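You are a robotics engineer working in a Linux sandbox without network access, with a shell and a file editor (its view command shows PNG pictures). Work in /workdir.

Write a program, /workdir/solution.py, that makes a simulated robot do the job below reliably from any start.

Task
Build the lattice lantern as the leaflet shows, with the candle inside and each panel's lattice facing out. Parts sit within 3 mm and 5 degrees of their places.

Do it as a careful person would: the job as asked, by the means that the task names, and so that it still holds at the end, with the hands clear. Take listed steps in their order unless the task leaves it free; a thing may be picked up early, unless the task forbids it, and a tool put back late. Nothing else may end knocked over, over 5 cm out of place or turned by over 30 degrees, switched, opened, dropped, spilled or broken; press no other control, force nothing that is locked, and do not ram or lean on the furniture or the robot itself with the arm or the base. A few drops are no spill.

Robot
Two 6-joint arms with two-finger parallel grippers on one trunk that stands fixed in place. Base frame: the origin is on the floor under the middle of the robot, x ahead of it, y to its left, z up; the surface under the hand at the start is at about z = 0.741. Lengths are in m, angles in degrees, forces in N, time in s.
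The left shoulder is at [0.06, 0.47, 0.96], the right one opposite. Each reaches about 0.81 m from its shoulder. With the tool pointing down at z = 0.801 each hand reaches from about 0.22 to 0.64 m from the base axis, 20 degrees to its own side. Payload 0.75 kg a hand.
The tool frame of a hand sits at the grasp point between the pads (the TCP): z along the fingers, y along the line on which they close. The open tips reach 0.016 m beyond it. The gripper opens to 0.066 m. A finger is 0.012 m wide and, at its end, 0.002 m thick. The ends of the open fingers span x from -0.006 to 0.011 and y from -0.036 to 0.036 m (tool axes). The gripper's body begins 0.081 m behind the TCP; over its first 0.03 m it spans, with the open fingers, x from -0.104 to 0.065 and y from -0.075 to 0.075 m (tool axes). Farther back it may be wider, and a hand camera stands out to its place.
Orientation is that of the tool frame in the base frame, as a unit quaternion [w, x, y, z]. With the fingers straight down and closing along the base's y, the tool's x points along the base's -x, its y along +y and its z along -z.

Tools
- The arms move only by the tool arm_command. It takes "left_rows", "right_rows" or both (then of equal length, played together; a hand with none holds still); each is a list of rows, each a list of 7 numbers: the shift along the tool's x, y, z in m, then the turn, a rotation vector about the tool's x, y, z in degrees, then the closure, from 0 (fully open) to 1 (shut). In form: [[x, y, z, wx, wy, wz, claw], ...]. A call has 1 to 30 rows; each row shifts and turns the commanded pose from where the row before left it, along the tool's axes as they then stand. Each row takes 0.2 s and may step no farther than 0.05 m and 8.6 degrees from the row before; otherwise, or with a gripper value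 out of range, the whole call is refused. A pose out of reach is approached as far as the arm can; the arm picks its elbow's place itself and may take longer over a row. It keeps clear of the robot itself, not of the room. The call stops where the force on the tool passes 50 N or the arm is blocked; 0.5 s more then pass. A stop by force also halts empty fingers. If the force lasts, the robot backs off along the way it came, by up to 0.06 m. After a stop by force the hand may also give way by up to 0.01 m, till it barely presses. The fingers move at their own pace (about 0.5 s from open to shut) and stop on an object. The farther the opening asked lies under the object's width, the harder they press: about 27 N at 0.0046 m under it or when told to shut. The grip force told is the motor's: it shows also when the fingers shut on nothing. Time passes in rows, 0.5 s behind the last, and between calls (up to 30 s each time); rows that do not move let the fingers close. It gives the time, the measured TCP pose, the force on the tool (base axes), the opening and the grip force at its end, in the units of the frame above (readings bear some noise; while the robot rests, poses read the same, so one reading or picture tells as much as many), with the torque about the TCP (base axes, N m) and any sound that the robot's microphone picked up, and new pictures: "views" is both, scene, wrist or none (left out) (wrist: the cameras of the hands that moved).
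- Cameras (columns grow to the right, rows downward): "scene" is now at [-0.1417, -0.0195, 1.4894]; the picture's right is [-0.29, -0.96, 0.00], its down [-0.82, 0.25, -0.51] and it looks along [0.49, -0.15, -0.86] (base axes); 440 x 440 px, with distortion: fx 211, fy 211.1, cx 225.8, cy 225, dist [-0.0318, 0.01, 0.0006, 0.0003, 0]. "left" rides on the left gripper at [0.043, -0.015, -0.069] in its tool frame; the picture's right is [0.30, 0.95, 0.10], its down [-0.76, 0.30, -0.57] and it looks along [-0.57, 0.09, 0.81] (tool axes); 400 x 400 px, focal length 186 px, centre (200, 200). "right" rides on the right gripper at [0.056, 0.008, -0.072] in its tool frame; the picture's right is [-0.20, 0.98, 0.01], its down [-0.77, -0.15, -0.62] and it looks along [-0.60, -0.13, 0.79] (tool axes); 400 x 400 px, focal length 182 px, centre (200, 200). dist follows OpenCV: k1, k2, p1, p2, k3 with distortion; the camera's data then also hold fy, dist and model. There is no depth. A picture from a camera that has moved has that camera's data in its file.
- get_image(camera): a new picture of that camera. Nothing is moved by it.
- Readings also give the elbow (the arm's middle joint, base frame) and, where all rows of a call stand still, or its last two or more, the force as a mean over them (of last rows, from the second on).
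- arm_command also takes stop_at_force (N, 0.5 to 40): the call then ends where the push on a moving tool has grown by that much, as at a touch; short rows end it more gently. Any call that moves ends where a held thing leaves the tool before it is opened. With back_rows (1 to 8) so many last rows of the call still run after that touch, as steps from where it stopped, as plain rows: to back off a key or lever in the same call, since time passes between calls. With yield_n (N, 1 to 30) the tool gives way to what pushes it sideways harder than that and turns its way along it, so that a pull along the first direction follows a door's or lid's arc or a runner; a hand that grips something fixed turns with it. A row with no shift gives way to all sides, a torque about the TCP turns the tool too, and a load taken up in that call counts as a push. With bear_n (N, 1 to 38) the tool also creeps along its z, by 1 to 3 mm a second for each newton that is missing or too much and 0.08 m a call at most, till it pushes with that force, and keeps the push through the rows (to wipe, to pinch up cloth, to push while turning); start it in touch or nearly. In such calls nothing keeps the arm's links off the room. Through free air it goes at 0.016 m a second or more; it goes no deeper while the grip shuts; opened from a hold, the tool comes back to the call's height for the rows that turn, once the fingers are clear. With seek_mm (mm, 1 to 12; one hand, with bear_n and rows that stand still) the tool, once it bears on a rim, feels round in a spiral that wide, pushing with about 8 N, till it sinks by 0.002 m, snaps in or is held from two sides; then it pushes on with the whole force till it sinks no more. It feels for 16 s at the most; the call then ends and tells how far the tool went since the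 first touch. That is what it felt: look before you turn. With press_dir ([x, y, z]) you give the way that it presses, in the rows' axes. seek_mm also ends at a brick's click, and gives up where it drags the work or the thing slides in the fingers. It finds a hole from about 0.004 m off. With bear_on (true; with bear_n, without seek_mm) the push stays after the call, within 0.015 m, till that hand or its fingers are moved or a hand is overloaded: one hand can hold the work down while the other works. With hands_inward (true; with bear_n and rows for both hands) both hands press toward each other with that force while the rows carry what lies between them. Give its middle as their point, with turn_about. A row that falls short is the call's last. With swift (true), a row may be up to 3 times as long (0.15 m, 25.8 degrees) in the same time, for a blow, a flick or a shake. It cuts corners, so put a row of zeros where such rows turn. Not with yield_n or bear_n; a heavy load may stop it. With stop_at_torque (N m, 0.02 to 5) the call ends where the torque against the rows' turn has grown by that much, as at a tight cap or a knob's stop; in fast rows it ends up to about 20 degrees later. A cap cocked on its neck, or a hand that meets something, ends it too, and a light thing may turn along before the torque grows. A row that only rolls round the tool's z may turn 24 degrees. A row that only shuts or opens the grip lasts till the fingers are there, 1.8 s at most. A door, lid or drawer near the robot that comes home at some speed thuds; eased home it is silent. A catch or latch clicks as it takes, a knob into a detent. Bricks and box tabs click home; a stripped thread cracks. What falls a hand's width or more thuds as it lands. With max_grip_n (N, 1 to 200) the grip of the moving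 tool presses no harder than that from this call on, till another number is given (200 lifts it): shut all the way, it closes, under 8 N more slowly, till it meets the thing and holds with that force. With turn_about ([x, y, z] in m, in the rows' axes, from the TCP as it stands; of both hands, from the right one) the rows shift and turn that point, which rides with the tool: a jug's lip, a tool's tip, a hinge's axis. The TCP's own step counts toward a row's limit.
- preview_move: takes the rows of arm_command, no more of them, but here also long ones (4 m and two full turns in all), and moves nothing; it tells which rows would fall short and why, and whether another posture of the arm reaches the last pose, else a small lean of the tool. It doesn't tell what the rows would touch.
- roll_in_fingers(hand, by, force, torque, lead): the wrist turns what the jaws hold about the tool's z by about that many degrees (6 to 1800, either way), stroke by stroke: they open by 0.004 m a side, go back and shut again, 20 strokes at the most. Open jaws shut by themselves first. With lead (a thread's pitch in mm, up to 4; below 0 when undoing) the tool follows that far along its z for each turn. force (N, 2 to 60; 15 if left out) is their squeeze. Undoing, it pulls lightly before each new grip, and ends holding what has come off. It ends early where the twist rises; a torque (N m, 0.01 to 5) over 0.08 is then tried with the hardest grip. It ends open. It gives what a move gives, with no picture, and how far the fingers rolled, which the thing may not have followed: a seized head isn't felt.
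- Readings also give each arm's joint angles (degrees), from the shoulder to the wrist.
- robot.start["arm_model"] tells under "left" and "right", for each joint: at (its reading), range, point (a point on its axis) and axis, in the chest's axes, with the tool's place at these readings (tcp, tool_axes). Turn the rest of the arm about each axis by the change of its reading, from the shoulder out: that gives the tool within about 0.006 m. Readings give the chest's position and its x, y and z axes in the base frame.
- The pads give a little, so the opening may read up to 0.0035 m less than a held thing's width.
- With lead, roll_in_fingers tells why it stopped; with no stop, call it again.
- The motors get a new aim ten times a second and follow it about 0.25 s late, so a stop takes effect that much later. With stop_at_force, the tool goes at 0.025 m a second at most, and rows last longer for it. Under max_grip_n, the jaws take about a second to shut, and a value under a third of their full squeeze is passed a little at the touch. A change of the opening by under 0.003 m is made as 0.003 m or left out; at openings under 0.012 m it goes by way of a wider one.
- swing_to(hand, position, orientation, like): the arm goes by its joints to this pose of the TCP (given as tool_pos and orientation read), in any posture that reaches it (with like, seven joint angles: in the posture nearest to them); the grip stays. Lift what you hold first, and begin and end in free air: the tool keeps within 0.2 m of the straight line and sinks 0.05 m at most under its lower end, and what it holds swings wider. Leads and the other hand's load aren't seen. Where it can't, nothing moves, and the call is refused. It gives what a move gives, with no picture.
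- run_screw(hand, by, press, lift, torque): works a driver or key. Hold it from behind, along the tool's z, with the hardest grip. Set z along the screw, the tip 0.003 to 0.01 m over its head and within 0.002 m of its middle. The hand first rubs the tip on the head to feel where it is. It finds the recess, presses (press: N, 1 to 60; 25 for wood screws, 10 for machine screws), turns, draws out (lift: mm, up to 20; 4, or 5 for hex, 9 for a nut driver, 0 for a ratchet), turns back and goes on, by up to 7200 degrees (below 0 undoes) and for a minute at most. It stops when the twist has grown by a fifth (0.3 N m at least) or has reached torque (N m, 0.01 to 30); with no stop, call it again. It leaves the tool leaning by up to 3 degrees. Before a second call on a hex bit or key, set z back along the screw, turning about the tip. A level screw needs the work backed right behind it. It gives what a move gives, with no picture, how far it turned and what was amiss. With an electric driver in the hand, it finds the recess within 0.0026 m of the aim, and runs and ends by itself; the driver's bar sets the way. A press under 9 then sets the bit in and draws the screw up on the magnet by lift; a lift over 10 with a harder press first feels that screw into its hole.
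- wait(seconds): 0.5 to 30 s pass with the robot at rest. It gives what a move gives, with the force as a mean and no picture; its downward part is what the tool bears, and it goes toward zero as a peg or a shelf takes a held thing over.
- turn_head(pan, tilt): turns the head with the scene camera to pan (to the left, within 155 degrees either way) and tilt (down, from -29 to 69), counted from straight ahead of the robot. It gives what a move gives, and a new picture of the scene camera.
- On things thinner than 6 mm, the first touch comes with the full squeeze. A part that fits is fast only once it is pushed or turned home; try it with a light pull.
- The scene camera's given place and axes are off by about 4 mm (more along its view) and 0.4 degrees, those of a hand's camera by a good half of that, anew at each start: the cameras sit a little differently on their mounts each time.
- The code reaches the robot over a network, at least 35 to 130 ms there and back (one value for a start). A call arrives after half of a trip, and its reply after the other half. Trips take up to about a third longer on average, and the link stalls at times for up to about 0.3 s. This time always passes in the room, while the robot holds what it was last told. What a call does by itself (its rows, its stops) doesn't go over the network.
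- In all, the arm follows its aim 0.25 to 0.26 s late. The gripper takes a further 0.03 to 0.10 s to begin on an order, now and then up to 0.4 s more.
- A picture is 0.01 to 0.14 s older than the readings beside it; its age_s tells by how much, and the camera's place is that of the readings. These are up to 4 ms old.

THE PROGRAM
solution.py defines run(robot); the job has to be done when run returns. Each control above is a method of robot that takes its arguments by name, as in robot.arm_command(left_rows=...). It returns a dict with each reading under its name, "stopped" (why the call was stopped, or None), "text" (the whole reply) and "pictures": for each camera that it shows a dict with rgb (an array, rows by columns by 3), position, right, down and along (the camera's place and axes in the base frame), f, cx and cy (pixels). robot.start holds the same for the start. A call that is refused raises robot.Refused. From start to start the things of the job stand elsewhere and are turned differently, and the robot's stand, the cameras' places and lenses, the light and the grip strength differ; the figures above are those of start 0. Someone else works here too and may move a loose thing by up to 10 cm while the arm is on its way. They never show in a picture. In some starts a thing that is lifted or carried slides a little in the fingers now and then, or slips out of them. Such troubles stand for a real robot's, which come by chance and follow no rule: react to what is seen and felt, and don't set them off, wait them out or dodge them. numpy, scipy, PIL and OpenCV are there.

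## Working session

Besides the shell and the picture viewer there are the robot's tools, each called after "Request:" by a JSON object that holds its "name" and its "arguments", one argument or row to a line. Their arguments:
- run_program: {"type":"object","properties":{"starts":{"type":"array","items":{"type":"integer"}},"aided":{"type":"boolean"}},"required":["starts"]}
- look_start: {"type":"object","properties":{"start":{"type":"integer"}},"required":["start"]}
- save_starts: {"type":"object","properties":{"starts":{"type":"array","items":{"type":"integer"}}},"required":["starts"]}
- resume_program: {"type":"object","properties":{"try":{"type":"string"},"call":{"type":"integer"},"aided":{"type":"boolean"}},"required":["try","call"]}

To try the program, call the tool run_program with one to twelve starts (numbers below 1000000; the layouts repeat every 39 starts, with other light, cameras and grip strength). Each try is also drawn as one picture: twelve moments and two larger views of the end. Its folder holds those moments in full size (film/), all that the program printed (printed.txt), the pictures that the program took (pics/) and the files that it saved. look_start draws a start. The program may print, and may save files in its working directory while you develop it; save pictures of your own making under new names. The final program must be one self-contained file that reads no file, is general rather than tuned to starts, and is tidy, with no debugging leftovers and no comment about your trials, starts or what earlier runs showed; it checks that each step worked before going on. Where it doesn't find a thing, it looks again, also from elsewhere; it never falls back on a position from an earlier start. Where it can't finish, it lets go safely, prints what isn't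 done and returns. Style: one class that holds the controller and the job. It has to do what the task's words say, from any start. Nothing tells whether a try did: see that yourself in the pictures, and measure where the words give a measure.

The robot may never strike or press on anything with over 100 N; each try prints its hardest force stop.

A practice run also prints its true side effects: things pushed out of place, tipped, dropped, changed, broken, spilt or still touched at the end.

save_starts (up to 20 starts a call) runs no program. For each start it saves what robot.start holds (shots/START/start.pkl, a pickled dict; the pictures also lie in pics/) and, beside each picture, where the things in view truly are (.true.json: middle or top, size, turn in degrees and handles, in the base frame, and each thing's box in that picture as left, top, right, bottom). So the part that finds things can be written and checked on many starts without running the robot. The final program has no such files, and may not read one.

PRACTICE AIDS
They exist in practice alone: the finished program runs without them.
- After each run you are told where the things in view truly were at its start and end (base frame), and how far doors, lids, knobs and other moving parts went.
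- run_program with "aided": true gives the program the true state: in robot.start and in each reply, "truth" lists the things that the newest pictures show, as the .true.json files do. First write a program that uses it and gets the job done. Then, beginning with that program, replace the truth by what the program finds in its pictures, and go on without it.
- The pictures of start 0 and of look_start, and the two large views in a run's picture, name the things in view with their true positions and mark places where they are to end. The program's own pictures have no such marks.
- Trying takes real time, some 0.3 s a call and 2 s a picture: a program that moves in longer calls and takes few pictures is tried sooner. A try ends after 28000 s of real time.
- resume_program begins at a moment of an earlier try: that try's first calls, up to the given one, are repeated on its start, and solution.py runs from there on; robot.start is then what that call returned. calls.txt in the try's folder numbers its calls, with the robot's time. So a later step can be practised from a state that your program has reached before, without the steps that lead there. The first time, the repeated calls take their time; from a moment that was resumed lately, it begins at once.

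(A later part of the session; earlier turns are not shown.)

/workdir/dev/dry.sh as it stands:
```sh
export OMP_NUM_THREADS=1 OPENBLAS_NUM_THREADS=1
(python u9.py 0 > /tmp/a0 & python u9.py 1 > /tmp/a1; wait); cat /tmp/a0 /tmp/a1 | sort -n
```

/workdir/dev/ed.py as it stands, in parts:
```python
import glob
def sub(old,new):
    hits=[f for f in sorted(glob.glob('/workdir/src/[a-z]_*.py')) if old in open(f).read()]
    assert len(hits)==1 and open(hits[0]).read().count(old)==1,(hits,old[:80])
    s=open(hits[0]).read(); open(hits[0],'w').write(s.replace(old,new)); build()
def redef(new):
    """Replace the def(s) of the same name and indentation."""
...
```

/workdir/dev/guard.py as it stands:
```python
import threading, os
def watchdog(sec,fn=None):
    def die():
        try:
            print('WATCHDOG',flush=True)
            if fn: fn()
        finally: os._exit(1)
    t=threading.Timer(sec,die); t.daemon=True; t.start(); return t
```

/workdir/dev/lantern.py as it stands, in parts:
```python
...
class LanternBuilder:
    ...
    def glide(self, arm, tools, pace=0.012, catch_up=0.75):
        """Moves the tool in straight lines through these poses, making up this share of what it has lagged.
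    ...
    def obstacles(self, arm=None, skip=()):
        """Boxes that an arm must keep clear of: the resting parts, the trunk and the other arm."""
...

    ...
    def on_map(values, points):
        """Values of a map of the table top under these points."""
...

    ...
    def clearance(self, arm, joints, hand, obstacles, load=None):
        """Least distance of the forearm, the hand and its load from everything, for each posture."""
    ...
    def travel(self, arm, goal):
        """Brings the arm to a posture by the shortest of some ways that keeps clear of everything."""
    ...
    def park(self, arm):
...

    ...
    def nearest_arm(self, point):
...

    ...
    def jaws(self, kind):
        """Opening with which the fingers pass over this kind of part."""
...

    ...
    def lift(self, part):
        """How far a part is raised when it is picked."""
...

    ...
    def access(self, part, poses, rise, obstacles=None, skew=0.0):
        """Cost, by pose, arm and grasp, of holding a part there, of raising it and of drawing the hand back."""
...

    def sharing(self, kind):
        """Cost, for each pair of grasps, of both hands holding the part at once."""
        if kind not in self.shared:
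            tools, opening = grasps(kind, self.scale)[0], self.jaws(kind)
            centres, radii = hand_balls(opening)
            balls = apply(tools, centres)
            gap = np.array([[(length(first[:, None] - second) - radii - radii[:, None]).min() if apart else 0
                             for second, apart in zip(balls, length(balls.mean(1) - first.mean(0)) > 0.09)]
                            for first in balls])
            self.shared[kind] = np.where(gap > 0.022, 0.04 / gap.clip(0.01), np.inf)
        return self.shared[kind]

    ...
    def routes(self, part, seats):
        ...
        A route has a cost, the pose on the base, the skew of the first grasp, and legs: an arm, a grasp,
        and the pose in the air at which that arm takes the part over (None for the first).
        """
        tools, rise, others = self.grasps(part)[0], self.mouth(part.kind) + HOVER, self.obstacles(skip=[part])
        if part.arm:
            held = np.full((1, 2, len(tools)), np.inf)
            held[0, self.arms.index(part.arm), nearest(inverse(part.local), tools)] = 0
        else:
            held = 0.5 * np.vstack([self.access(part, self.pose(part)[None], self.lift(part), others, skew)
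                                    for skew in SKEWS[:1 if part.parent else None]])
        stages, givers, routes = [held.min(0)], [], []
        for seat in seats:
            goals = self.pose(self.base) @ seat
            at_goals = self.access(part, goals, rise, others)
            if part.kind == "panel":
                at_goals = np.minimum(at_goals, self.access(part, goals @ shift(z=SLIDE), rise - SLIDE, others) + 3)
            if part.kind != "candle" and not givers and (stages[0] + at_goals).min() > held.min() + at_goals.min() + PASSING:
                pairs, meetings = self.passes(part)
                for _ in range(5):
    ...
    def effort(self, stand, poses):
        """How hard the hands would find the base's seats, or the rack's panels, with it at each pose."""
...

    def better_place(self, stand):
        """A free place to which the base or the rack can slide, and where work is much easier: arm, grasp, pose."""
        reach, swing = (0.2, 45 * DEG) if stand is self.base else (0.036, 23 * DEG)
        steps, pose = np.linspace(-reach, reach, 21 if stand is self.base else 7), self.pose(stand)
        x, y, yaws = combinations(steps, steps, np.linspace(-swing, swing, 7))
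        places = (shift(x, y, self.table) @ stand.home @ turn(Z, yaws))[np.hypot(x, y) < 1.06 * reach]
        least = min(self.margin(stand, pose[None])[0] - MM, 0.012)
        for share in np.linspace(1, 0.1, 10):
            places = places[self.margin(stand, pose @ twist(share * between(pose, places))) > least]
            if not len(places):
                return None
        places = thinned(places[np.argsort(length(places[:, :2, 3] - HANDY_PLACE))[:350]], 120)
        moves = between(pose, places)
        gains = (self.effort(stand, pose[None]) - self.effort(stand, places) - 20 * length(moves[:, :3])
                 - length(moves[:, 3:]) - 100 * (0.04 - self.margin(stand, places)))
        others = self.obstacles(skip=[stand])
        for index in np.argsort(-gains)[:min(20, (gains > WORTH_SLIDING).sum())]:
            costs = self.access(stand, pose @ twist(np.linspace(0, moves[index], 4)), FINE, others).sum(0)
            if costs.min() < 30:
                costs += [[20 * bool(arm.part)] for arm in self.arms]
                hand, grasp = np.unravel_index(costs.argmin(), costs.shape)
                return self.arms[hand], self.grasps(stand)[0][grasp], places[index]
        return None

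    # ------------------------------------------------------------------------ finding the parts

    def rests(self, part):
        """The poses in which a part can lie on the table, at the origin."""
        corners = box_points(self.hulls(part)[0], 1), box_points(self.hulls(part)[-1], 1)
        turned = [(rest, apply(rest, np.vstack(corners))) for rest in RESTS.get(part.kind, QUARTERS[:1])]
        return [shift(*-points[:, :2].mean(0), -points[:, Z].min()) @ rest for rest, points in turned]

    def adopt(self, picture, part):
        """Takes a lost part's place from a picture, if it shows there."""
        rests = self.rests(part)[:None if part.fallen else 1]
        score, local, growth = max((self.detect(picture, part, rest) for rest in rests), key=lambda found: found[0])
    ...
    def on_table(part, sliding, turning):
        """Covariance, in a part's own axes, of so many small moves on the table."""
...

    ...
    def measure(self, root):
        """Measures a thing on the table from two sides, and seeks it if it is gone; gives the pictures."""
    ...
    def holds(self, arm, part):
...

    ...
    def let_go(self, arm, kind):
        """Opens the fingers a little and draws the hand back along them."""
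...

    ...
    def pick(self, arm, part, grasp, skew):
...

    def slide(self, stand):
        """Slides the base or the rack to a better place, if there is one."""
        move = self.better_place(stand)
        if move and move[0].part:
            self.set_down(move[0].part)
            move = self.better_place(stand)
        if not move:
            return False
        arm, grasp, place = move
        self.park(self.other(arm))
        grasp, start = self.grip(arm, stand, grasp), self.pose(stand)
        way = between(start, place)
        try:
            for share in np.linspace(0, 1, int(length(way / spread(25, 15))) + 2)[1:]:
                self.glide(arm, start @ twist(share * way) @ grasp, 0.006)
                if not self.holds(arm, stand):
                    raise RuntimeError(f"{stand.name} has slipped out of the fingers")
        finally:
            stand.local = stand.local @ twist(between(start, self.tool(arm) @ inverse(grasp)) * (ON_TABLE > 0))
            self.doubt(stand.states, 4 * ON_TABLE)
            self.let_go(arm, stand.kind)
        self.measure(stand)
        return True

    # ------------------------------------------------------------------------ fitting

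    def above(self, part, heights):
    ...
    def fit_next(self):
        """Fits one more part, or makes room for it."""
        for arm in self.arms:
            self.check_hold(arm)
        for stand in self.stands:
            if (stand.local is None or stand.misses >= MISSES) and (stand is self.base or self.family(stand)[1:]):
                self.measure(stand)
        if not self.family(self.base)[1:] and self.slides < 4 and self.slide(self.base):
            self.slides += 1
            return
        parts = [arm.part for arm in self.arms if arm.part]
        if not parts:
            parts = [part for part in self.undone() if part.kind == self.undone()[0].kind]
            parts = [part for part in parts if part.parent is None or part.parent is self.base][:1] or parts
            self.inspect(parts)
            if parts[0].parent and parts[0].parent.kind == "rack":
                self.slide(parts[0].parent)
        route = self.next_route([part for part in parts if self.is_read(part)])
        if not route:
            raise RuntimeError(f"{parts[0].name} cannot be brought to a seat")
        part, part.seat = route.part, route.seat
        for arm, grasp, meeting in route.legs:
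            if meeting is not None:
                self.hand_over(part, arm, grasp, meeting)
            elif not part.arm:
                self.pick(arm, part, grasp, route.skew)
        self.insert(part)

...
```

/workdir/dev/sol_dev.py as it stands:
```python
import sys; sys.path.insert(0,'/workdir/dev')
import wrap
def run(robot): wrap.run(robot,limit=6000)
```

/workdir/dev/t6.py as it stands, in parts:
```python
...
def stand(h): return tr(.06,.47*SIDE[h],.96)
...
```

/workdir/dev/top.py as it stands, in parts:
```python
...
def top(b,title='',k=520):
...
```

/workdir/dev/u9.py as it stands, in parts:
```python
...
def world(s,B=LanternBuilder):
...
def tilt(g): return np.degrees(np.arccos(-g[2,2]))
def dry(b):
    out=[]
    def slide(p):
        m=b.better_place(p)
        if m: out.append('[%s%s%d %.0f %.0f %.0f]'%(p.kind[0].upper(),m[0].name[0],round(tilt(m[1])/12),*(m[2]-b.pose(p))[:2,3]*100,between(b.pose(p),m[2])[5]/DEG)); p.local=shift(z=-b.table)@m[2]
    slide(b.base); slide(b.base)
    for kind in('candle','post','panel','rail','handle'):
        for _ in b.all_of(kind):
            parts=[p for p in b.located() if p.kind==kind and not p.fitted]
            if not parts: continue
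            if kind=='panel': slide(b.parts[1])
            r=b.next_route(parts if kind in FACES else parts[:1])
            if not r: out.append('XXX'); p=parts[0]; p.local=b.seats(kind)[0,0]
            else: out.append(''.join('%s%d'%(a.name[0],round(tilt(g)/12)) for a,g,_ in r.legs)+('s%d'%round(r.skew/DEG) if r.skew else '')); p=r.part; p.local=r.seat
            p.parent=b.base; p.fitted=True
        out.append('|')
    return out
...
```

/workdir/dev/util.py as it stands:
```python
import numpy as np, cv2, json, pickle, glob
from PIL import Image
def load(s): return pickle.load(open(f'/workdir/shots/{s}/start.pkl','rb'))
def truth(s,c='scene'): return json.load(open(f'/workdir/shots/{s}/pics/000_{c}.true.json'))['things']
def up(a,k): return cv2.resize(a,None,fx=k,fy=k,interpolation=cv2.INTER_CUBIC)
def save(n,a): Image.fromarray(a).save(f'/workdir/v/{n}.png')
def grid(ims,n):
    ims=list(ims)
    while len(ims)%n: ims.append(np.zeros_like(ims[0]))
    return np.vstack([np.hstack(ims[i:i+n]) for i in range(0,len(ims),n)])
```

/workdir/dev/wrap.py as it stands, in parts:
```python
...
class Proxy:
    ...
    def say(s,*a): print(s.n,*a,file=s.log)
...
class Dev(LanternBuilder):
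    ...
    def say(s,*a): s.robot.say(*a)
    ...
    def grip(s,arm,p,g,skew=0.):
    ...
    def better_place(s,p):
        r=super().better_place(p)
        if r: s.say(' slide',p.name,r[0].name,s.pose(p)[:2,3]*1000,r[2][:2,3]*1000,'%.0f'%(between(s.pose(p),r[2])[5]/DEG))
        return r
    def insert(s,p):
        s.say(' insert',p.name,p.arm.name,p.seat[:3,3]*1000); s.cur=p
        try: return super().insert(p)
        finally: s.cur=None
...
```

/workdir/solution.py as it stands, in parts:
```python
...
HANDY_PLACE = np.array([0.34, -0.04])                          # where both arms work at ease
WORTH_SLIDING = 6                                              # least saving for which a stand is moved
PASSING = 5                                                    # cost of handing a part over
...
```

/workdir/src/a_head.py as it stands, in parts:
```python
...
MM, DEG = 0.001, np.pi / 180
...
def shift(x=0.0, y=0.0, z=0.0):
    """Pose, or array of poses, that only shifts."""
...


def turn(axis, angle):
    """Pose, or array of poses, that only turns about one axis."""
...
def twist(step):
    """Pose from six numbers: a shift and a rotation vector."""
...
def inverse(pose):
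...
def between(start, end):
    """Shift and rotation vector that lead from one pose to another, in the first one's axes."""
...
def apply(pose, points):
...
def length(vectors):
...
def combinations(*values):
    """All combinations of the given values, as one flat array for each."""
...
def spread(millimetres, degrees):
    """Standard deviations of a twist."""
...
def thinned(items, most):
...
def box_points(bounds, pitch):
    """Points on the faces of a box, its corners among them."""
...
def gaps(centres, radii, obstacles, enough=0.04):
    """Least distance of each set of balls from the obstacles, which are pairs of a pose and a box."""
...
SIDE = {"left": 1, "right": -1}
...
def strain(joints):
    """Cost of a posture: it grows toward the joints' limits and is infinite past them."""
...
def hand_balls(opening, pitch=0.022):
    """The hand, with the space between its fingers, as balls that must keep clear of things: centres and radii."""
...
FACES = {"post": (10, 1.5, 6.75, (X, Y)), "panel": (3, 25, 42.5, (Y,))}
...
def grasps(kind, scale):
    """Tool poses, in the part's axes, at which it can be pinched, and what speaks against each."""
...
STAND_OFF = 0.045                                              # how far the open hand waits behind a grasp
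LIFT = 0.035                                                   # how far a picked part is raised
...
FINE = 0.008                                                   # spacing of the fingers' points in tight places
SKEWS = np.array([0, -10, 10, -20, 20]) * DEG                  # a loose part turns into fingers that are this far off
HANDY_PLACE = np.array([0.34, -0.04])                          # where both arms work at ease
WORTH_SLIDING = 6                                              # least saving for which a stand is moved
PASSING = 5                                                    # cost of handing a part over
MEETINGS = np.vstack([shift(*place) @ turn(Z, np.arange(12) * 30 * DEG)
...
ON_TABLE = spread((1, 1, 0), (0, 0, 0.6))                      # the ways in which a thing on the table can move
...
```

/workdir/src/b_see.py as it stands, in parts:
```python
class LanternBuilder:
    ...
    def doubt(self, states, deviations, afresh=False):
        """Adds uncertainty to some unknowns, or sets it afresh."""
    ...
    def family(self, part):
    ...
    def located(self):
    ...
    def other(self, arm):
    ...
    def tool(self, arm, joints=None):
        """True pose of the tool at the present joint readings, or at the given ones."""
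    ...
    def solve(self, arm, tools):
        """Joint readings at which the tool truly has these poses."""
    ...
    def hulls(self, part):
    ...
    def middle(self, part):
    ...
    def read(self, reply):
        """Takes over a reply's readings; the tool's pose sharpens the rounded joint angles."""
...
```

```bash
cd /workdir/dev; cat > e8.py <<'E'
from ed import *
sub('''    def sharing(self, kind):''','''    def pickings(self, part):
        """Cost, by skew, arm and grasp, of picking a resting part."""
        others = self.obstacles(skip=[part])
        return np.vstack([self.access(part, self.pose(part)[None], self.lift(part), others, skew)
                          for skew in SKEWS[:1 if part.parent else None]])

    def sharing(self, kind):''')
sub('''            held = 0.5 * np.vstack([self.access(part, self.pose(part)[None], self.lift(part), others, skew)
                                    for skew in SKEWS[:1 if part.parent else None]])
''','''            held = 0.5 * self.pickings(part)
''')
redef('''
    def margin(self, part, poses, obstacles):
        """Distance of a part, at poses on the table, from obstacles, foreign things and the table's edge."""
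        points = apply(poses, box_points(self.hulls(part)[0], 0.025))
        return np.minimum(gaps(points, np.zeros(1), obstacles), self.on_map(self.room.free, points).min(-1) + 0.01)

    def can_slide(self, stand, places, obstacles):
        """Tells to which places a stand can slide straight, without nearing the obstacles too much."""
        pose, free = self.pose(stand), np.ones(len(places), bool)
        least, moves = min(self.margin(stand, pose[None], obstacles)[0] - MM, 0.012), between(pose, places)
        for share in np.linspace(1, 0.1, 10):
            if free.any():
                free[free] = self.margin(stand, pose @ twist(share * moves[free]), obstacles) > least
        return free
''')
redef('''
    def better_place(self, stand):
        """A slide of the base or the rack that makes the work much easier, if there is one.

        It has an arm, a grasp, the poses on its way and the loose parts that lie in that way.
        """
        pose, loose = self.pose(stand), []
        if stand is self.base:
            x, y, yaws = combinations(*[np.linspace(-0.28, 0.28, 29)] * 2, np.linspace(-45, 45, 7) * DEG)
            places = shift(x, y) @ pose @ turn(Z, yaws)
            loose = [part for part in self.located() if part not in self.stands and not (part.parent or part.arm)
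                     and self.pickings(part).min() < 12]
        else:
            x, y, yaws = combinations(*[np.linspace(-0.036, 0.036, 7)] * 2, np.linspace(-23, 23, 7) * DEG)
            places = (shift(x, y, self.table) @ stand.home @ turn(Z, yaws))[np.hypot(x, y) < 0.039]
        places = places[self.can_slide(stand, places, self.obstacles(skip=self.family(stand) + loose))]
        if not len(places):
            return None
        places = places[np.argsort(length(places[:, :2, 3] - HANDY_PLACE))]
        places = np.vstack([thinned(places[:350], 100), thinned(places[350:1500], 60)])
        moves, fixed = between(pose, places), self.obstacles(skip=self.family(stand) + loose)
        passable = [self.can_slide(stand, places, [(self.pose(part), self.hulls(part)[0])]) for part in loose]
        gains = (self.effort(stand, pose[None]) - self.effort(stand, places) - 20 * length(moves[:, :3])
                 - length(moves[:, 3:]) - 100 * (0.04 - self.margin(stand, places, fixed))
                 - sum(PASSING * ~free for free in passable))
        for index in np.argsort(-gains)[:min(20, (gains > WORTH_SLIDING).sum())]:
            way = pose @ twist(np.linspace(0, moves[index], int(length(moves[index] / spread(25, 15))) + 2))
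            in_way = [part for part, free in zip(loose, passable) if not free[index]]
            costs = self.access(stand, way, FINE, self.obstacles(skip=[stand] + in_way)).mean(0)
            if costs.min() < 7.5:
                costs += [[5 * bool(arm.part)] for arm in self.arms]
                hand, grasp = np.unravel_index(costs.argmin(), costs.shape)
                return Record(arm=self.arms[hand], grasp=self.grasps(stand)[0][grasp], way=way, in_way=in_way)
        return None
''')
redef('''
    def set_down(self, part, keep_out=()):
        """Puts a held part on a free place of the table, lying if the grasp allows it."""
        arm, others = part.arm, self.obstacles(skip=[part]) + list(keep_out)
        self.park(self.other(arm))
        x, y, yaws = combinations(np.arange(0.24, 0.6, 0.03), SIDE[arm.name] * np.arange(-0.1, 0.6, 0.03),
                                  np.arange(12) * 30 * DEG)
        rests = self.rests(part)[:1] + [shift()] * (part.kind in FACES)
        places = np.vstack([shift(x, y, self.table) @ turn(Z, yaws) @ rest for rest in rests])
        tools = places @ inverse(part.local)
        joints = self.solve(arm, np.array([tools, shift(z=LIFT) @ tools @ shift(z=-STAND_OFF)]))
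        costs = (strain(joints).max(0) + 0.2 * length(joints[0] - arm.joints) + 5 * length(places[:, :2, 3] - HANDY_PLACE)
                 - 300 * self.margin(part, places, others) + 10 * (np.arange(len(places)) >= len(x)))
        hand = hand_balls(self.jaws(part.kind))
        usable = (index for batch in np.array_split(np.argsort(costs)[:np.isfinite(costs).sum()], 20) if len(batch)
                  for index in batch[self.clearance(arm, joints[0, batch], hand, others) > 0])
        place = places[next(usable, costs.argmin())]
        self.travel(arm, self.solve(arm, shift(z=LIFT) @ place @ inverse(part.local)))
        for height in (0.01, -MM):
            self.glide(arm, shift(z=height) @ place @ inverse(part.local))
        part.arm, part.local = None, shift(z=-self.table) @ place
        self.doubt(part.states, np.sqrt(np.diag(self.on_table(part, 3, 3))), afresh=True)
        self.let_go(arm, part.kind)

    def put_aside(self, part, keep_out):
        self.measure(part)
        costs = self.pickings(part)
        if np.isinf(costs.min()):
            raise RuntimeError(f"{part.name} cannot be taken out of the way")
        skew, hand, grasp = np.unravel_index(costs.argmin(), costs.shape)
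        self.pick(self.arms[hand], part, self.grasps(part)[0][grasp], SKEWS[skew])
        self.set_down(part, keep_out)
''')
redef('''
    def slide(self, stand):
        """Slides the base or the rack to a better place, or clears the way for that; tells whether there is one."""
        move = self.better_place(stand)
        if move and move.arm.part:
            self.set_down(move.arm.part)
        elif move and move.in_way:
            self.put_aside(move.in_way[0], [(pose, self.hulls(stand)[0]) for pose in move.way])
        elif move:
            self.drag(stand, move.arm, move.grasp, move.way[1:])
        return bool(move)

    def drag(self, stand, arm, grasp, way):
        self.park(self.other(arm))
        grasp, start = self.grip(arm, stand, grasp), self.pose(stand)
        try:
            for pose in way:
                self.glide(arm, pose @ grasp, 0.006)
                if not self.holds(arm, stand):
                    raise RuntimeError(f"{stand.name} has slipped out of the fingers")
        finally:
            stand.local = stand.local @ twist(between(start, self.tool(arm) @ inverse(grasp)) * (ON_TABLE > 0))
            self.doubt(stand.states, 4 * ON_TABLE)
            self.let_go(arm, stand.kind)
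        self.measure(stand)
''')
sub("self.slides < 4 and","self.slides < 8 and")
E
python e8.py
python - <<'E'
s=open('u9.py').read()
a=s.index("        m=b.better_place(p)"); c=s.index("    for kind in('candle'")
s=s[:a]+'''        m=b.better_place(p)
        if m:
            out.append('[%s%s%d %.0f %.0f %.0f%s]'%(p.kind[0].upper(),m.arm.name[0],round(tilt(m.grasp)/12),*(m.way[-1]-b.pose(p))[:2,3]*100,between(b.pose(p),m.way[-1])[5]/DEG,''.join(' '+q.kind[0] for q in m.in_way))); p.local=shift(z=-b.table)@m.way[-1]
            for q in m.in_way: q.local=None
    slide(b.base); slide(b.base)
'''+s[c:]
open('u9.py','w').write(s)
s=open('wrap.py').read()
s=s.replace("""s.say(' slide',p.name,r[0].name,s.pose(p)[:2,3]*1000,r[2][:2,3]*1000,'%.0f'%(between(s.pose(p),r[2])[5]/DEG))""","""s.say(' slide',p.name,r.arm.name,s.pose(p)[:2,3]*1000,r.way[-1][:2,3]*1000,'%.0f'%(between(s.pose(p),r.way[-1])[5]/DEG),[q.name for q in r.in_way])""")
s=s.replace("    def insert(s,p):","    def set_down(s,p,*a):\n        super().set_down(p,*a); s.say(' set down',p.name,p.local[:2,3]*1000)\n    def insert(s,p):")
open('wrap.py','w').write(s)
E
timeout 570 sh dry.sh | cut -c1-170
```

```text
 0 0.41 -0.06 86 r0 | l4 l2 l2 l1 | r2 r2 r0 r0 | r0 r1s-20 | l3 | 22s
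 1 0.49  0.02 81 [Bl1 -16 -6 15 h] l1 | l2 l1 l0 l0 | r1 r1 r0 r0 | r0 l1 | | 17s
 2 0.44  0.04 21 [Bl0 -10 -2 0] r0 | l2 l1 l1 l0 | r3 r2 r1 r1 | r0 l0 | l0 | 20s
 3 0.44 -0.02 26 [Br0 -12 -2 -15] l1 | l2 l2 l0 l0 | r1 r1 r0 r0 | l0 l2r4 | r0 | 20s
 4 0.45  0.10 79 [Bl0 -10 -8 15] r1 | l1 l1 l0 l0 | l3 r2 r1 r0 | l0 r0 | l3s-10 | 23s
 6 0.46  0.05 17 l1 | l2 l1 l1 l0 | r1l4 r5l2 r5l1 r3 | r2 l0 | l1 | 21s
 8 0.45  0.05 53 l0 | l2 l1 l0 l0 | r1l4r4l1 l3 r3 l2 | r2 l0 | l1 | 15s
10 0.47 -0.06 36 [Br0 -4 4 -30] r1 | l3 l2 l1 l0 | r3 r3 r1 r1 | r0 l2 | r1 | 16s
12 0.48  0.05  5 l1 | l3 l2 l1 l0 | l3 l3 r3 r3 | l1 l3 | r3 | 15s
14 0.53  0.02 72 [Bl1 -20 -4 30 r] r0 | l2 l1 l1 l1 | r4l1 r2 r0 r0 | l0 | r0 | 19sTraceback (most recent call last):
  File "/workdir/dev/u9.py", line 44, in <module>
    b=world(s); b.shared=sh; t=time.time(); P=b.pose(b.base); print('%2d %.2f %5.2f %2.0f'%(s,*P[:2,3],np.degrees(np.arctan2(P[1,0],P[0,0]))%90),*dry(b),'%.0fs'%(time.time()-t),flush=True)
                                                                                                                                                  ~~~^^^
  File "/workdir/dev/u9.py", line 29, in dry
    slide(b.base); slide(b.base)
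                   ~~~~~^^^^^^^^
  File "/workdir/dev/u9.py", line 25, in slide
    m=b.better_place(p)
  File "/workdir/dev/lantern.py", line 1261, in better_place
    gains = (self.effort(stand, pose[None]) - self.effort(stand, places) - 20 * length(moves[:, :3])
             ~~~~~~~~~~~^^^^^^^^^^^^^^^^^^^
  File "/workdir/dev/lantern.py", line 1234, in effort
    far = [arm is not self.nearest_arm(self.middle(part)) for arm in self.arms]
                                       ~~~~~~~~~~~^^^^^^
  File "/workdir/dev/lantern.py", line 570, in middle
    return apply(self.pose(part), self.hulls(part)[0]).mean(0)
                 ~~~~~~~~~^^^^^^
  File "/workdir/dev/lantern.py", line 557, in pose
    return (self.pose(part.parent) if part.parent else shift(z=self.table)) @ part.local
           ~~~~~~~~~~~~~~~~~~~~~~~~~~~~~~~~~~~~~~~~~~~~~~~~~~~~~~~~~~~~~~~~~^~~~~~~~~~~~
ValueError: matmul: Input operand 1 does not have enough dimensions (has 0, gufunc core with signature (n?,k),(k,m?)->(n?,m?) requires 1)
Traceback (most recent call last):
  File "/workdir/dev/u9.py", line 44, in <module>
    b=world(s); b.shared=sh; t=time.time(); P=b.pose(b.base); print('%2d %.2f %5.2f %2.0f'%(s,*P[:2,3],np.degrees(np.arctan2(P[1,0],P[0,0]))%90),*dry(b),'%.0fs'%(time.time()-t),flush=True)
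                                                                                                                                                  ~~~^^^
  File "/workdir/dev/u9.py", line 29, in dry
    slide(b.base); slide(b.base)
                   ~~~~~^^^^^^^^
  File "/workdir/dev/u9.py", line 25, in slide
    m=b.better_place(p)
  File "/workdir/dev/lantern.py", line 1261, in better_place
    gains = (self.effort(stand, pose[None]) - self.effort(stand, places) - 20 * length(moves[:, :3])
             ~~~~~~~~~~~^^^^^^^^^^^^^^^^^^^
  File "/workdir/dev/lantern.py", line 1234, in effort
    far = [arm is not self.nearest_arm(self.middle(part)) for arm in self.arms]
                                       ~~~~~~~~~~~^^^^^^
  File "/workdir/dev/lantern.py", line 570, in middle
    return apply(self.pose(part), self.hulls(part)[0]).mean(0)
                 ~~~~~~~~~^^^^^^
  File "/workdir/dev/lantern.py", line 557, in pose
    return (self.pose(part.parent) if part.parent else shift(z=self.table)) @ part.local
           ~~~~~~~~~~~~~~~~~~~~~~~~~~~~~~~~~~~~~~~~~~~~~~~~~~~~~~~~~~~~~~~~~^~~~~~~~~~~~
ValueError: matmul: Input operand 1 does not have enough dimensions (has 0, gufunc core with signature (n?,k),(k,m?)->(n?,m?) requires 1)
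```

```bash
cd /workdir/dev; sed -i "s/for q in m.in_way: q.local=None/for q in m.in_way: q.local=shift(.27+.06*b.parts.index(q)%4*0,.5 if b.middle(q)[1]>0 else -.5)@shift(.07*(b.parts.index(q)%4))@turn(Z,1.57)/" u9.py; cat top.py | head -30; cat > y5.py <<'E'
from u9 import *
from top import top
from util import save,grid
save('a',grid([top(world(int(s)),s) for s in sys.argv[1:]],3))
E
python y5.py 6 8 12 5 9 17
```

```text
from u9 import *
from util import save,grid
def top(b,title='',k=520):
    im=np.full((int(.62*k),int(.96*k),3),255,np.uint8); f=lambda P:np.c_[(.48-P[:,1])*k,(.77-P[:,0])*k].astype(np.int32)
    if b.room is not None and b.room.free.min()<1:
        yy,xx=np.mgrid[:im.shape[0],:im.shape[1]]; c=np.dstack([(.48-xx/k-GRID_Y[0])/CELL,(.77-yy/k-GRID_X[0])/CELL]); im[lookup(b.room.free,c)<0]=215; im[lookup(b.room.distances,c)[...,1]<0]=(170,170,255)
    for x in np.arange(.2,.8,.1): cv2.line(im,*map(tuple,f(np.array([[x,-1],[x,1]])).tolist()),(235,)*3); cv2.putText(im,'%.1f'%x,(2,int((.77-x)*k)),0,.35,(0,0,0))
    cv2.line(im,*map(tuple,f(np.array([[0,0],[1,0]])).tolist()),(235,)*3)
    C=dict(base=(200,0,0),rack=(0,0,200),holder=(0,150,0))
    for p in b.located():
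        cv2.polylines(im,[cv2.convexHull(f(apply(b.pose(p),box_points(b.hulls(p)[0],1))))],True,C.get(p.kind,(0,0,0)))
    cv2.putText(im,title,(40,14),0,.5,(0,0,0)); cv2.rectangle(im,(0,0),(im.shape[1]-1,im.shape[0]-1),(0,0,0)); return im
def roomed(s,B=LanternBuilder):
    b=world(s,B); st=load(s); q=[a.joints for a in b.arms]; b.read(st); b.map_room(b.picture(b.head,st['pictures']['scene']))
    for a,j in zip(b.arms,q): a.joints=j
    return b
if __name__=='__main__': save('a',grid([top(world(int(s)),s) for s in sys.argv[1:]],3))
```

View /workdir/v/a.png

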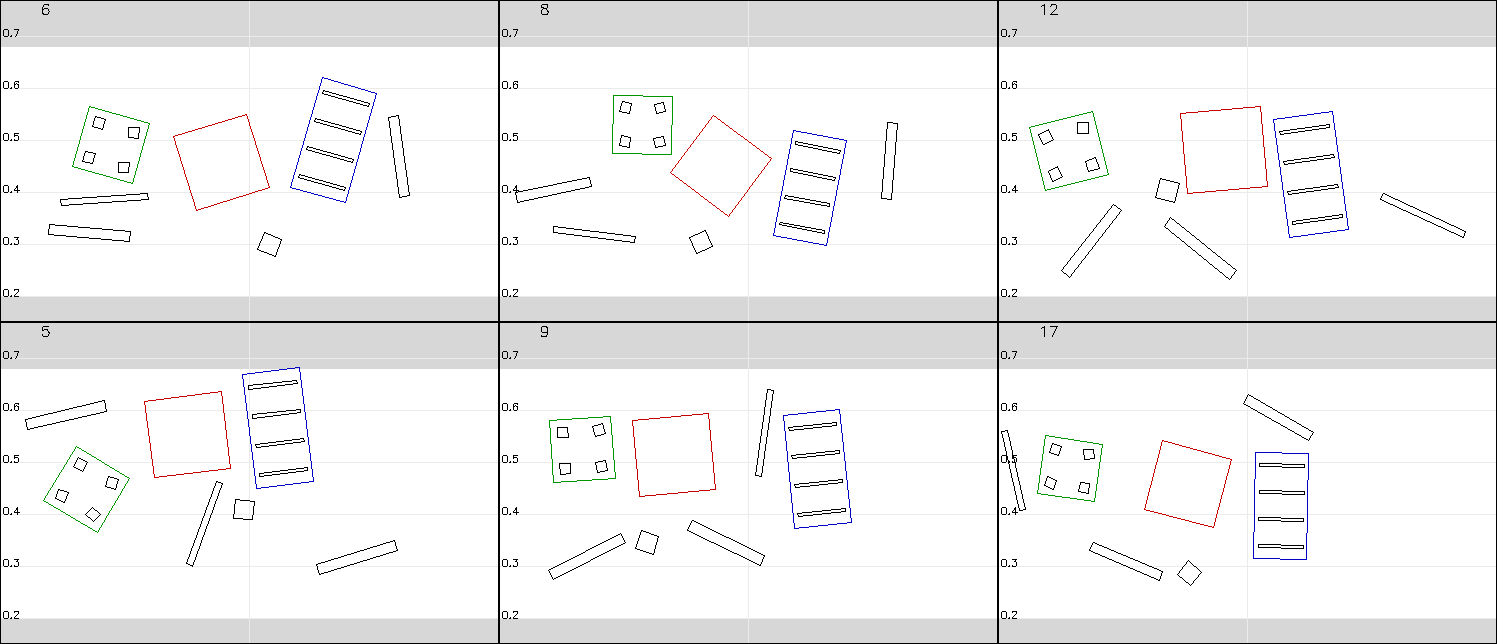

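```bash
cd /workdir/dev; cat > e9.py <<'E'
from ed import *
sub("sum(PASSING * ~free for free in passable))","sum(CLEARING * ~free for free in passable))")
sub('''PASSING = 5     ''','''CLEARING = 2                                                   # cost of taking a part out of the way
PASSING = 5     ''')
sub('''            far = [arm is not self.nearest_arm(self.middle(part)) for arm in self.arms]
''','''            far = [part in self.located() and arm is not self.nearest_arm(self.middle(part)) for arm in self.arms]
''')
E
python e9.py; sed -i "s/'\[%s%s%d %.0f %.0f %.0f%s\]'%(/'[%.0f>%.0f %s%s%d %.0f %.0f %.0f%s]'%(*b.effort(p,m.way[[0,-1]]),/; s/^    slide(b.base); slide(b.base)/    slide(b.base); slide(b.base); out.append('E%.0f'%b.effort(b.base,b.pose(b.base)[None])[0])/" u9.py; timeout 575 sh dry.sh | cut -c1-170
```

```text
 0 0.41 -0.06 86 E9 r0 | l4 l2 l2 l1 | r2 r2 r0 r0 | r0 r1s-20 | l3 | 22s
 1 0.49  0.02 81 [16>2 Bl1 -16 -6 15 h] E2 l1 | l2 l1 l0 l0 | r1 r1 r0 r0 | r0 l1 | l1 | 18s
 2 0.44  0.04 21 [13>4 Bl0 -10 -2 0] E4 r0 | l2 l1 l1 l0 | r3 r2 r1 r1 | r0 l0 | l0 | 21s
 3 0.44 -0.02 26 [11>2 Br0 -12 -2 -15] E2 l1 | l2 l2 l0 l0 | r1 r1 r0 r0 | l0 l2r4 | r0 | 21s
 4 0.45  0.10 79 [18>3 Bl0 -10 -8 15] E3 r1 | l1 l1 l0 l0 | l3 r2 r1 r0 | l0 r0 | l3s-10 | 25s
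 5 0.55  0.12  7 [31>7 Bl0 -22 -8 30 c h] E7 l0 | l1 l1 l0 l0 | l5r0 l3 [42>3 Rr3 -2 -2 -23] r4l1 r1 | l0 r0 | l0 | 30s
 6 0.46  0.05 17 [17>2 Bl0 -16 -6 -15 c] E2 r0 | l1 l1 l0 l0 | r2 r1 r0 r0 | r0 l0 | l0 | 18s
 7 0.40  0.09 20 [13>2 Bl0 -8 -8 -0] E2 l2 | l1 l1 l0 l0 | r2 r2 r0 r0 | l0 r0 | l0 | 16s
 8 0.45  0.05 53 E14 l0 | l2 l1 l0 l0 | r1l4r4l1 l3 r3 l2 | r2 l0 | l1 | 19s
 9 0.51  0.14  5 [24>3 Bl0 -20 -12 15 r] E3 l0 | l1 l1 l0 l0 | r3 r2 r1 r0 | l0 l0 | r2s-10 | 20s
10 0.47 -0.06 36 [16>2 Br0 -12 2 0 c] E2 r0 | l2 l2 l0 l0 | r2 r1 r0 r0 | r0 r3s10 | l1 | 18s
11 0.43 -0.12 87 [13>1 Br0 -12 8 15] E1 r2 | l2 l2 l0 l0 | r1 r1 r0 r0 | l0 r0 | l1 | 21s
12 0.48  0.05  5 [20>5 Bl0 -14 -2 0 r] E5 l0 | l1 l0 l0 l0 | l2 r2 r1 r1 | l1 l1 | r1 | 18s
13 0.51  0.07 55 [20>3 Bl1 -22 -2 45] E3 l0 | l1 l1 l0 l0 | r2 l2 r1 r0 | l0 l0 | r1 | 23s
14 0.53  0.02 72 [25>2 Bl1 -20 -4 30 r] E2 r0 | l2 l1 l1 l1 | r4l1 r2 r0 r0 | l1 l0 | r0 | 21s
15 0.52  0.11 81 [27>6 Bl0 -20 -4 30 c] E6 l0 | l0 l0 l0 l0 | r3 l3 r1 r1 | l0 r2 | l0 | 20s
16 0.49 -0.00 88 [22>2 Br1 -16 0 15 c] E2 r0 | l1 l1 l0 l0 | r2 r2 r0 r0 | r0 l1 | l1 | 16s
17 0.46  0.12 75 E18 l0 | l1 l1 l0 l0 | r6l1 l3 l2 l1 | l0 r3l3 | l0 | 16s
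18 0.54 -0.04  0 [37>3 Br1 -16 0 15 r] E3 l1 | l3 l2 l1 l0 | r2 r2 r0 r0 | r1 r1 | l1 | 17s
19 0.46  0.14 30 [19>3 Bl0 -16 -10 -15] E3 l0 | l0 l0 l0 l0 | r2 l2 r1 r1 | r0 l1 | l0 | 21s
20 0.44 -0.04  2 E11 r1 | l5 l3 l2 l1 | r3 r3 r1 r1 | r1 l3s10 | r1 | 19s
21 0.53  0.00  8 [29>1 Bl2 -20 -2 0 r] E1 r0 | l2 l1 l0 l0 | r2 r1 r0 [40>0 Rr0 -1 0 -23] r1 | l1 l2 | r0 | 24s
22 0.56  0.17 70 [58>3 Bl0 -24 -14 -45 c r] E3 l0 | l1 l1 l0 l0 | r3 l3 r0 r1 | l0 l0 | r1 | 20s
23 0.34 -0.06 84 E3 l3 | l3 l2 l1 l1 | r1 r1 r0 r0 | l1 r0 | r0s-20 | 18s
24 0.44 -0.01 26 E11 r2 | l3 l2 l0 l1 | r5l2 r3 r2 r2 | r0 l1 | r3s10 | 18s
25 0.51  0.14 76 [26>7 Bl0 -20 -6 45 c r] E7 l0 | l0 l0 l0 l0 | l5r1 l3 l2 l1 | l1 l0 | r2 | 24s
26 0.55 -0.02 55 [31>2 Br2 -20 -4 -45 c] E2 r0 | l3 l2 l2 l0 | r0 r1 r1 r0 | l1 r0 | l1 | 18s
27 0.48 -0.07 35 [22>3 Br0 -14 2 -30 c] E3 l1 | l3 l2 l1 l0 | r2 r1 r0 r0 | l0 r0 | l1 | 19s
28 0.53  0.17 28 E26 l0 | l2 l1 l0 l0 | r0l5r5l4 [15>1 Rl3 -4 -1 -23] r6l1 r5l1 l2 | l0 l2 | r4l2 | 20s
29 0.48 -0.01 82 [18>2 Br1 -16 0 30 c] E2 r0 | l1 l1 l0 l0 | r2 r1 r0 r0 | l0 r0 | l1 | 17s
30 0.58 -0.04  6 [109>3 Br2 -26 -4 0 c r] E3 r0 | l3 l2 l1 l0 | r1 r1 r0 r0 | l1 r0 | r1 | 19s
31 0.41 -0.07 81 E10 r3 | r4 l3 l3 l1 | r2 r1 r0 r0 | l2 r3 | r1 | 17s
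32 0.48 -0.10 84 [20>4 Br0 -10 6 30] E4 r0 | l2 l2 l2 l0 | r3 r1 r0 r0 | l0s-20 r1 | l1 | 20s
33 0.37 -0.07 80 E6 r2 | l4 l2 l2 l1 | r2 r1 r0 r0 | r0 l1 | l2 | 17s
34 0.52  0.01 80 [25>4 Bl1 -18 2 30 r] E4 l0 | l2 l1 l1 l1 | l3 r3 r1 r1 | l1 r0 | l0 | 19s
35 0.37  0.01  1 E4 l1 | l3 l1 l1 l0 | r3 r2 r1 r1 | l0 r1 | l1 | 17s
36 0.56 -0.02 35 [34>4 Br2 -16 0 -15 c] E4 r0 | l2 l2 l1 l0 | r3 r2 r1 r0 | r0 l1 | l4 | 17s
37 0.51  0.01 61 [23>3 Bl1 -18 -4 30] E3 r0 | l2 l1 l1 l1 | r2 r1 r0 r0 | l2s20 r0 | l1 | 18s
38 0.50 -0.05 27 [20>1 Br0 -18 4 -15] E1 l4 | l1 l1 l1 l0 | r1 r1 r0 r0 | l0 r0 | l0 | 18s
```

```bash
cd /workdir/dev; cat > y6.py <<'E'
from u9 import *
import sys
def tr(f,e,a):
    if f.f_code.co_name!='better_place': return
    def loc(f,e,a):
        if e=='return':
            L=f.f_locals; o=np.argsort(-L['gains'])[:4]; print([p.name for p in L['loose']],len(L['places']),L['gains'][o],L['places'][o,:2,3].ravel()*100,b.effort(b.base,L['places'][o]),b.margin(b.base,L['places'][o],L['fixed'])*1000,L.get('costs',np.zeros(1)).min())
        return loc
    return loc
for s in sys.argv[1:]:
    b=world(int(s)); sys.settrace(tr); b.better_place(b.base); sys.settrace(None)
E
python y6.py 8 17 28 20 24 31; python y5.py 28 20 24
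```

```text
['candle 1', 'rail 1', 'rail 2', 'handle 1'] 92 [3.2 3.  2.4 2.3] [33.1  5.3 29.1  5.3 35.1  5.3 35.1  5.3] [4.9 3.6 5.8 7.1] [29.  22.8 25.9 34.9] 0.0
['candle 1', 'rail 1', 'rail 2', 'handle 1'] 146 [3.8 2.7 2.6 2.3] [39.8  7.5 41.8  7.5 31.8  9.5 37.8  7.5] [10.2 11.7  8.   9.4] [18.9 19.2 38.7 18.9] 0.0
['candle 1', 'rail 1', 'rail 2', 'handle 1'] 146 [4.9 4.2 2.6 2.3] [33.4 10.6 31.4 10.6 31.4 12.6 35.4 14.6] [11.3  9.6 11.7 15.4] [28.3 13.1 14.2 40. ] 0.0
['candle 1', 'rail 1', 'rail 2', 'handle 1'] 86 [5.3 4.3 4.1 4. ] [38.1 -2.5 34.1 -2.5 30.1 -4.5 38.1 -4.5] [4.2 2.8 1.5 4.1] [39.9 40.  32.3 24.6] 0.0
['candle 1', 'rail 1', 'rail 2', 'handle 1'] 139 [4.5 4.4 4.1 4. ] [31.7 -0.8 31.7 -4.8 31.7 -2.8 37.7 -0.8] [1.7 1.5 1.8 5.2] [40.  36.8 39.1 40. ] 0.0
['candle 1', 'rail 1', 'rail 2', 'handle 1'] 140 [5.1 4.7 4.6 3.5] [31.4 -5.5 35.4 -7.5 31.4 -7.5 37.4 -7.5] [2.2 3.3 2.8 4.8] [38.6 40.  38.6 38.1] 0.0
```

View /workdir/v/a.png

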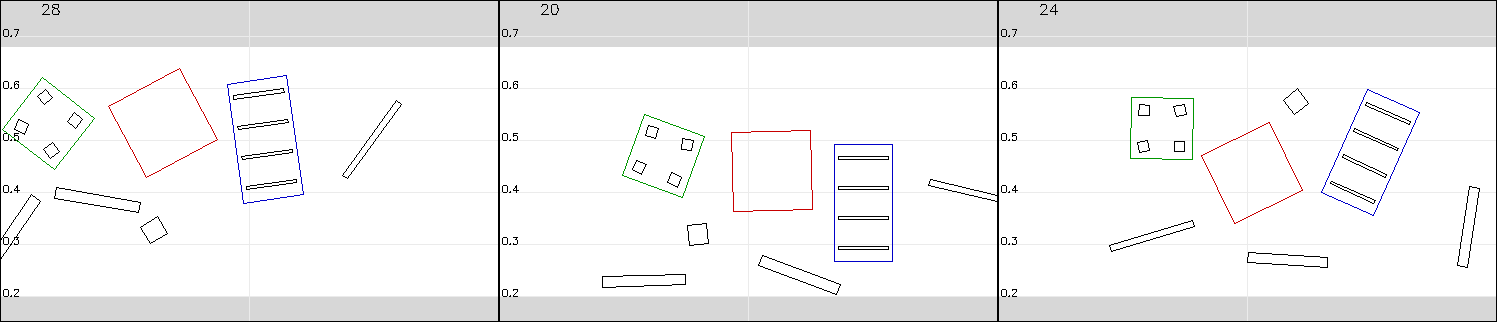

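```bash
cd /workdir/dev; python - <<'E'
from ed import *
sub("WORTH_SLIDING = 6 ","WORTH_SLIDING = 4 ")
sub("- 20 * length(moves[:, :3])","- 10 * length(moves[:, :3])")
E
(timeout 280 python fake.py 28; grep -v "low\|peck\|closed\|check\|placed" /tmp/f/log.txt | head -24 | cut -c1-150; tail -2 /tmp/f/log.txt) ; cp sol_dev.py ../solution.py
```

```text
359 41.729371476
0 === step candle cpu=1 s=1.0500 z=0.7370
0  slide base 1 left [534. 166.] [334. 106.] 0 ['candle 1', 'rail 2']
2  pick candle 1 left tilt 0 [ 0.   0.  12.4] skew 0
14  set down candle 1 [300. 260.]
14 === step candle cpu=4 s=1.0500 z=0.7370
14  slide base 1 left [534. 166.] [334. 106.] 0 ['rail 2']
18  pick rail 2 left tilt 0 [14.7  0.   7.2] skew 0
32  set down rail 2 [360. 320.]
32 === step candle cpu=9 s=1.0500 z=0.7370
32  slide base 1 left [534. 166.] [334. 106.] 0 []
32  pick base 1 left tilt 0 [-49.6   0.   22.9] skew 0
51 === step candle cpu=12 s=1.0500 z=0.7370
53  pick candle 1 left tilt 0 [ 0.   0.  12.4] skew 0
61  insert candle 1 left [ 0.   0.  17.9]
67   PECKS candle 1
69 === step post cpu=18 s=1.0500 z=0.7370
76  pick post 1 left tilt 0 [  0.    0.  112.2] skew 0
85  insert post 1 left [-54.6 -54.6  10.5]
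92   PECKS post 1
94 === step post cpu=20 s=1.0500 z=0.7370
100  pick post 2 left tilt 0 [  0.    0.  112.2] skew 0
109  insert post 2 left [ 54.6 -54.6  10.5]
115   PECKS post 1
117 === step post cpu=22 s=1.0500 z=0.7370
357  check handle 1
357  placed handle 1
```

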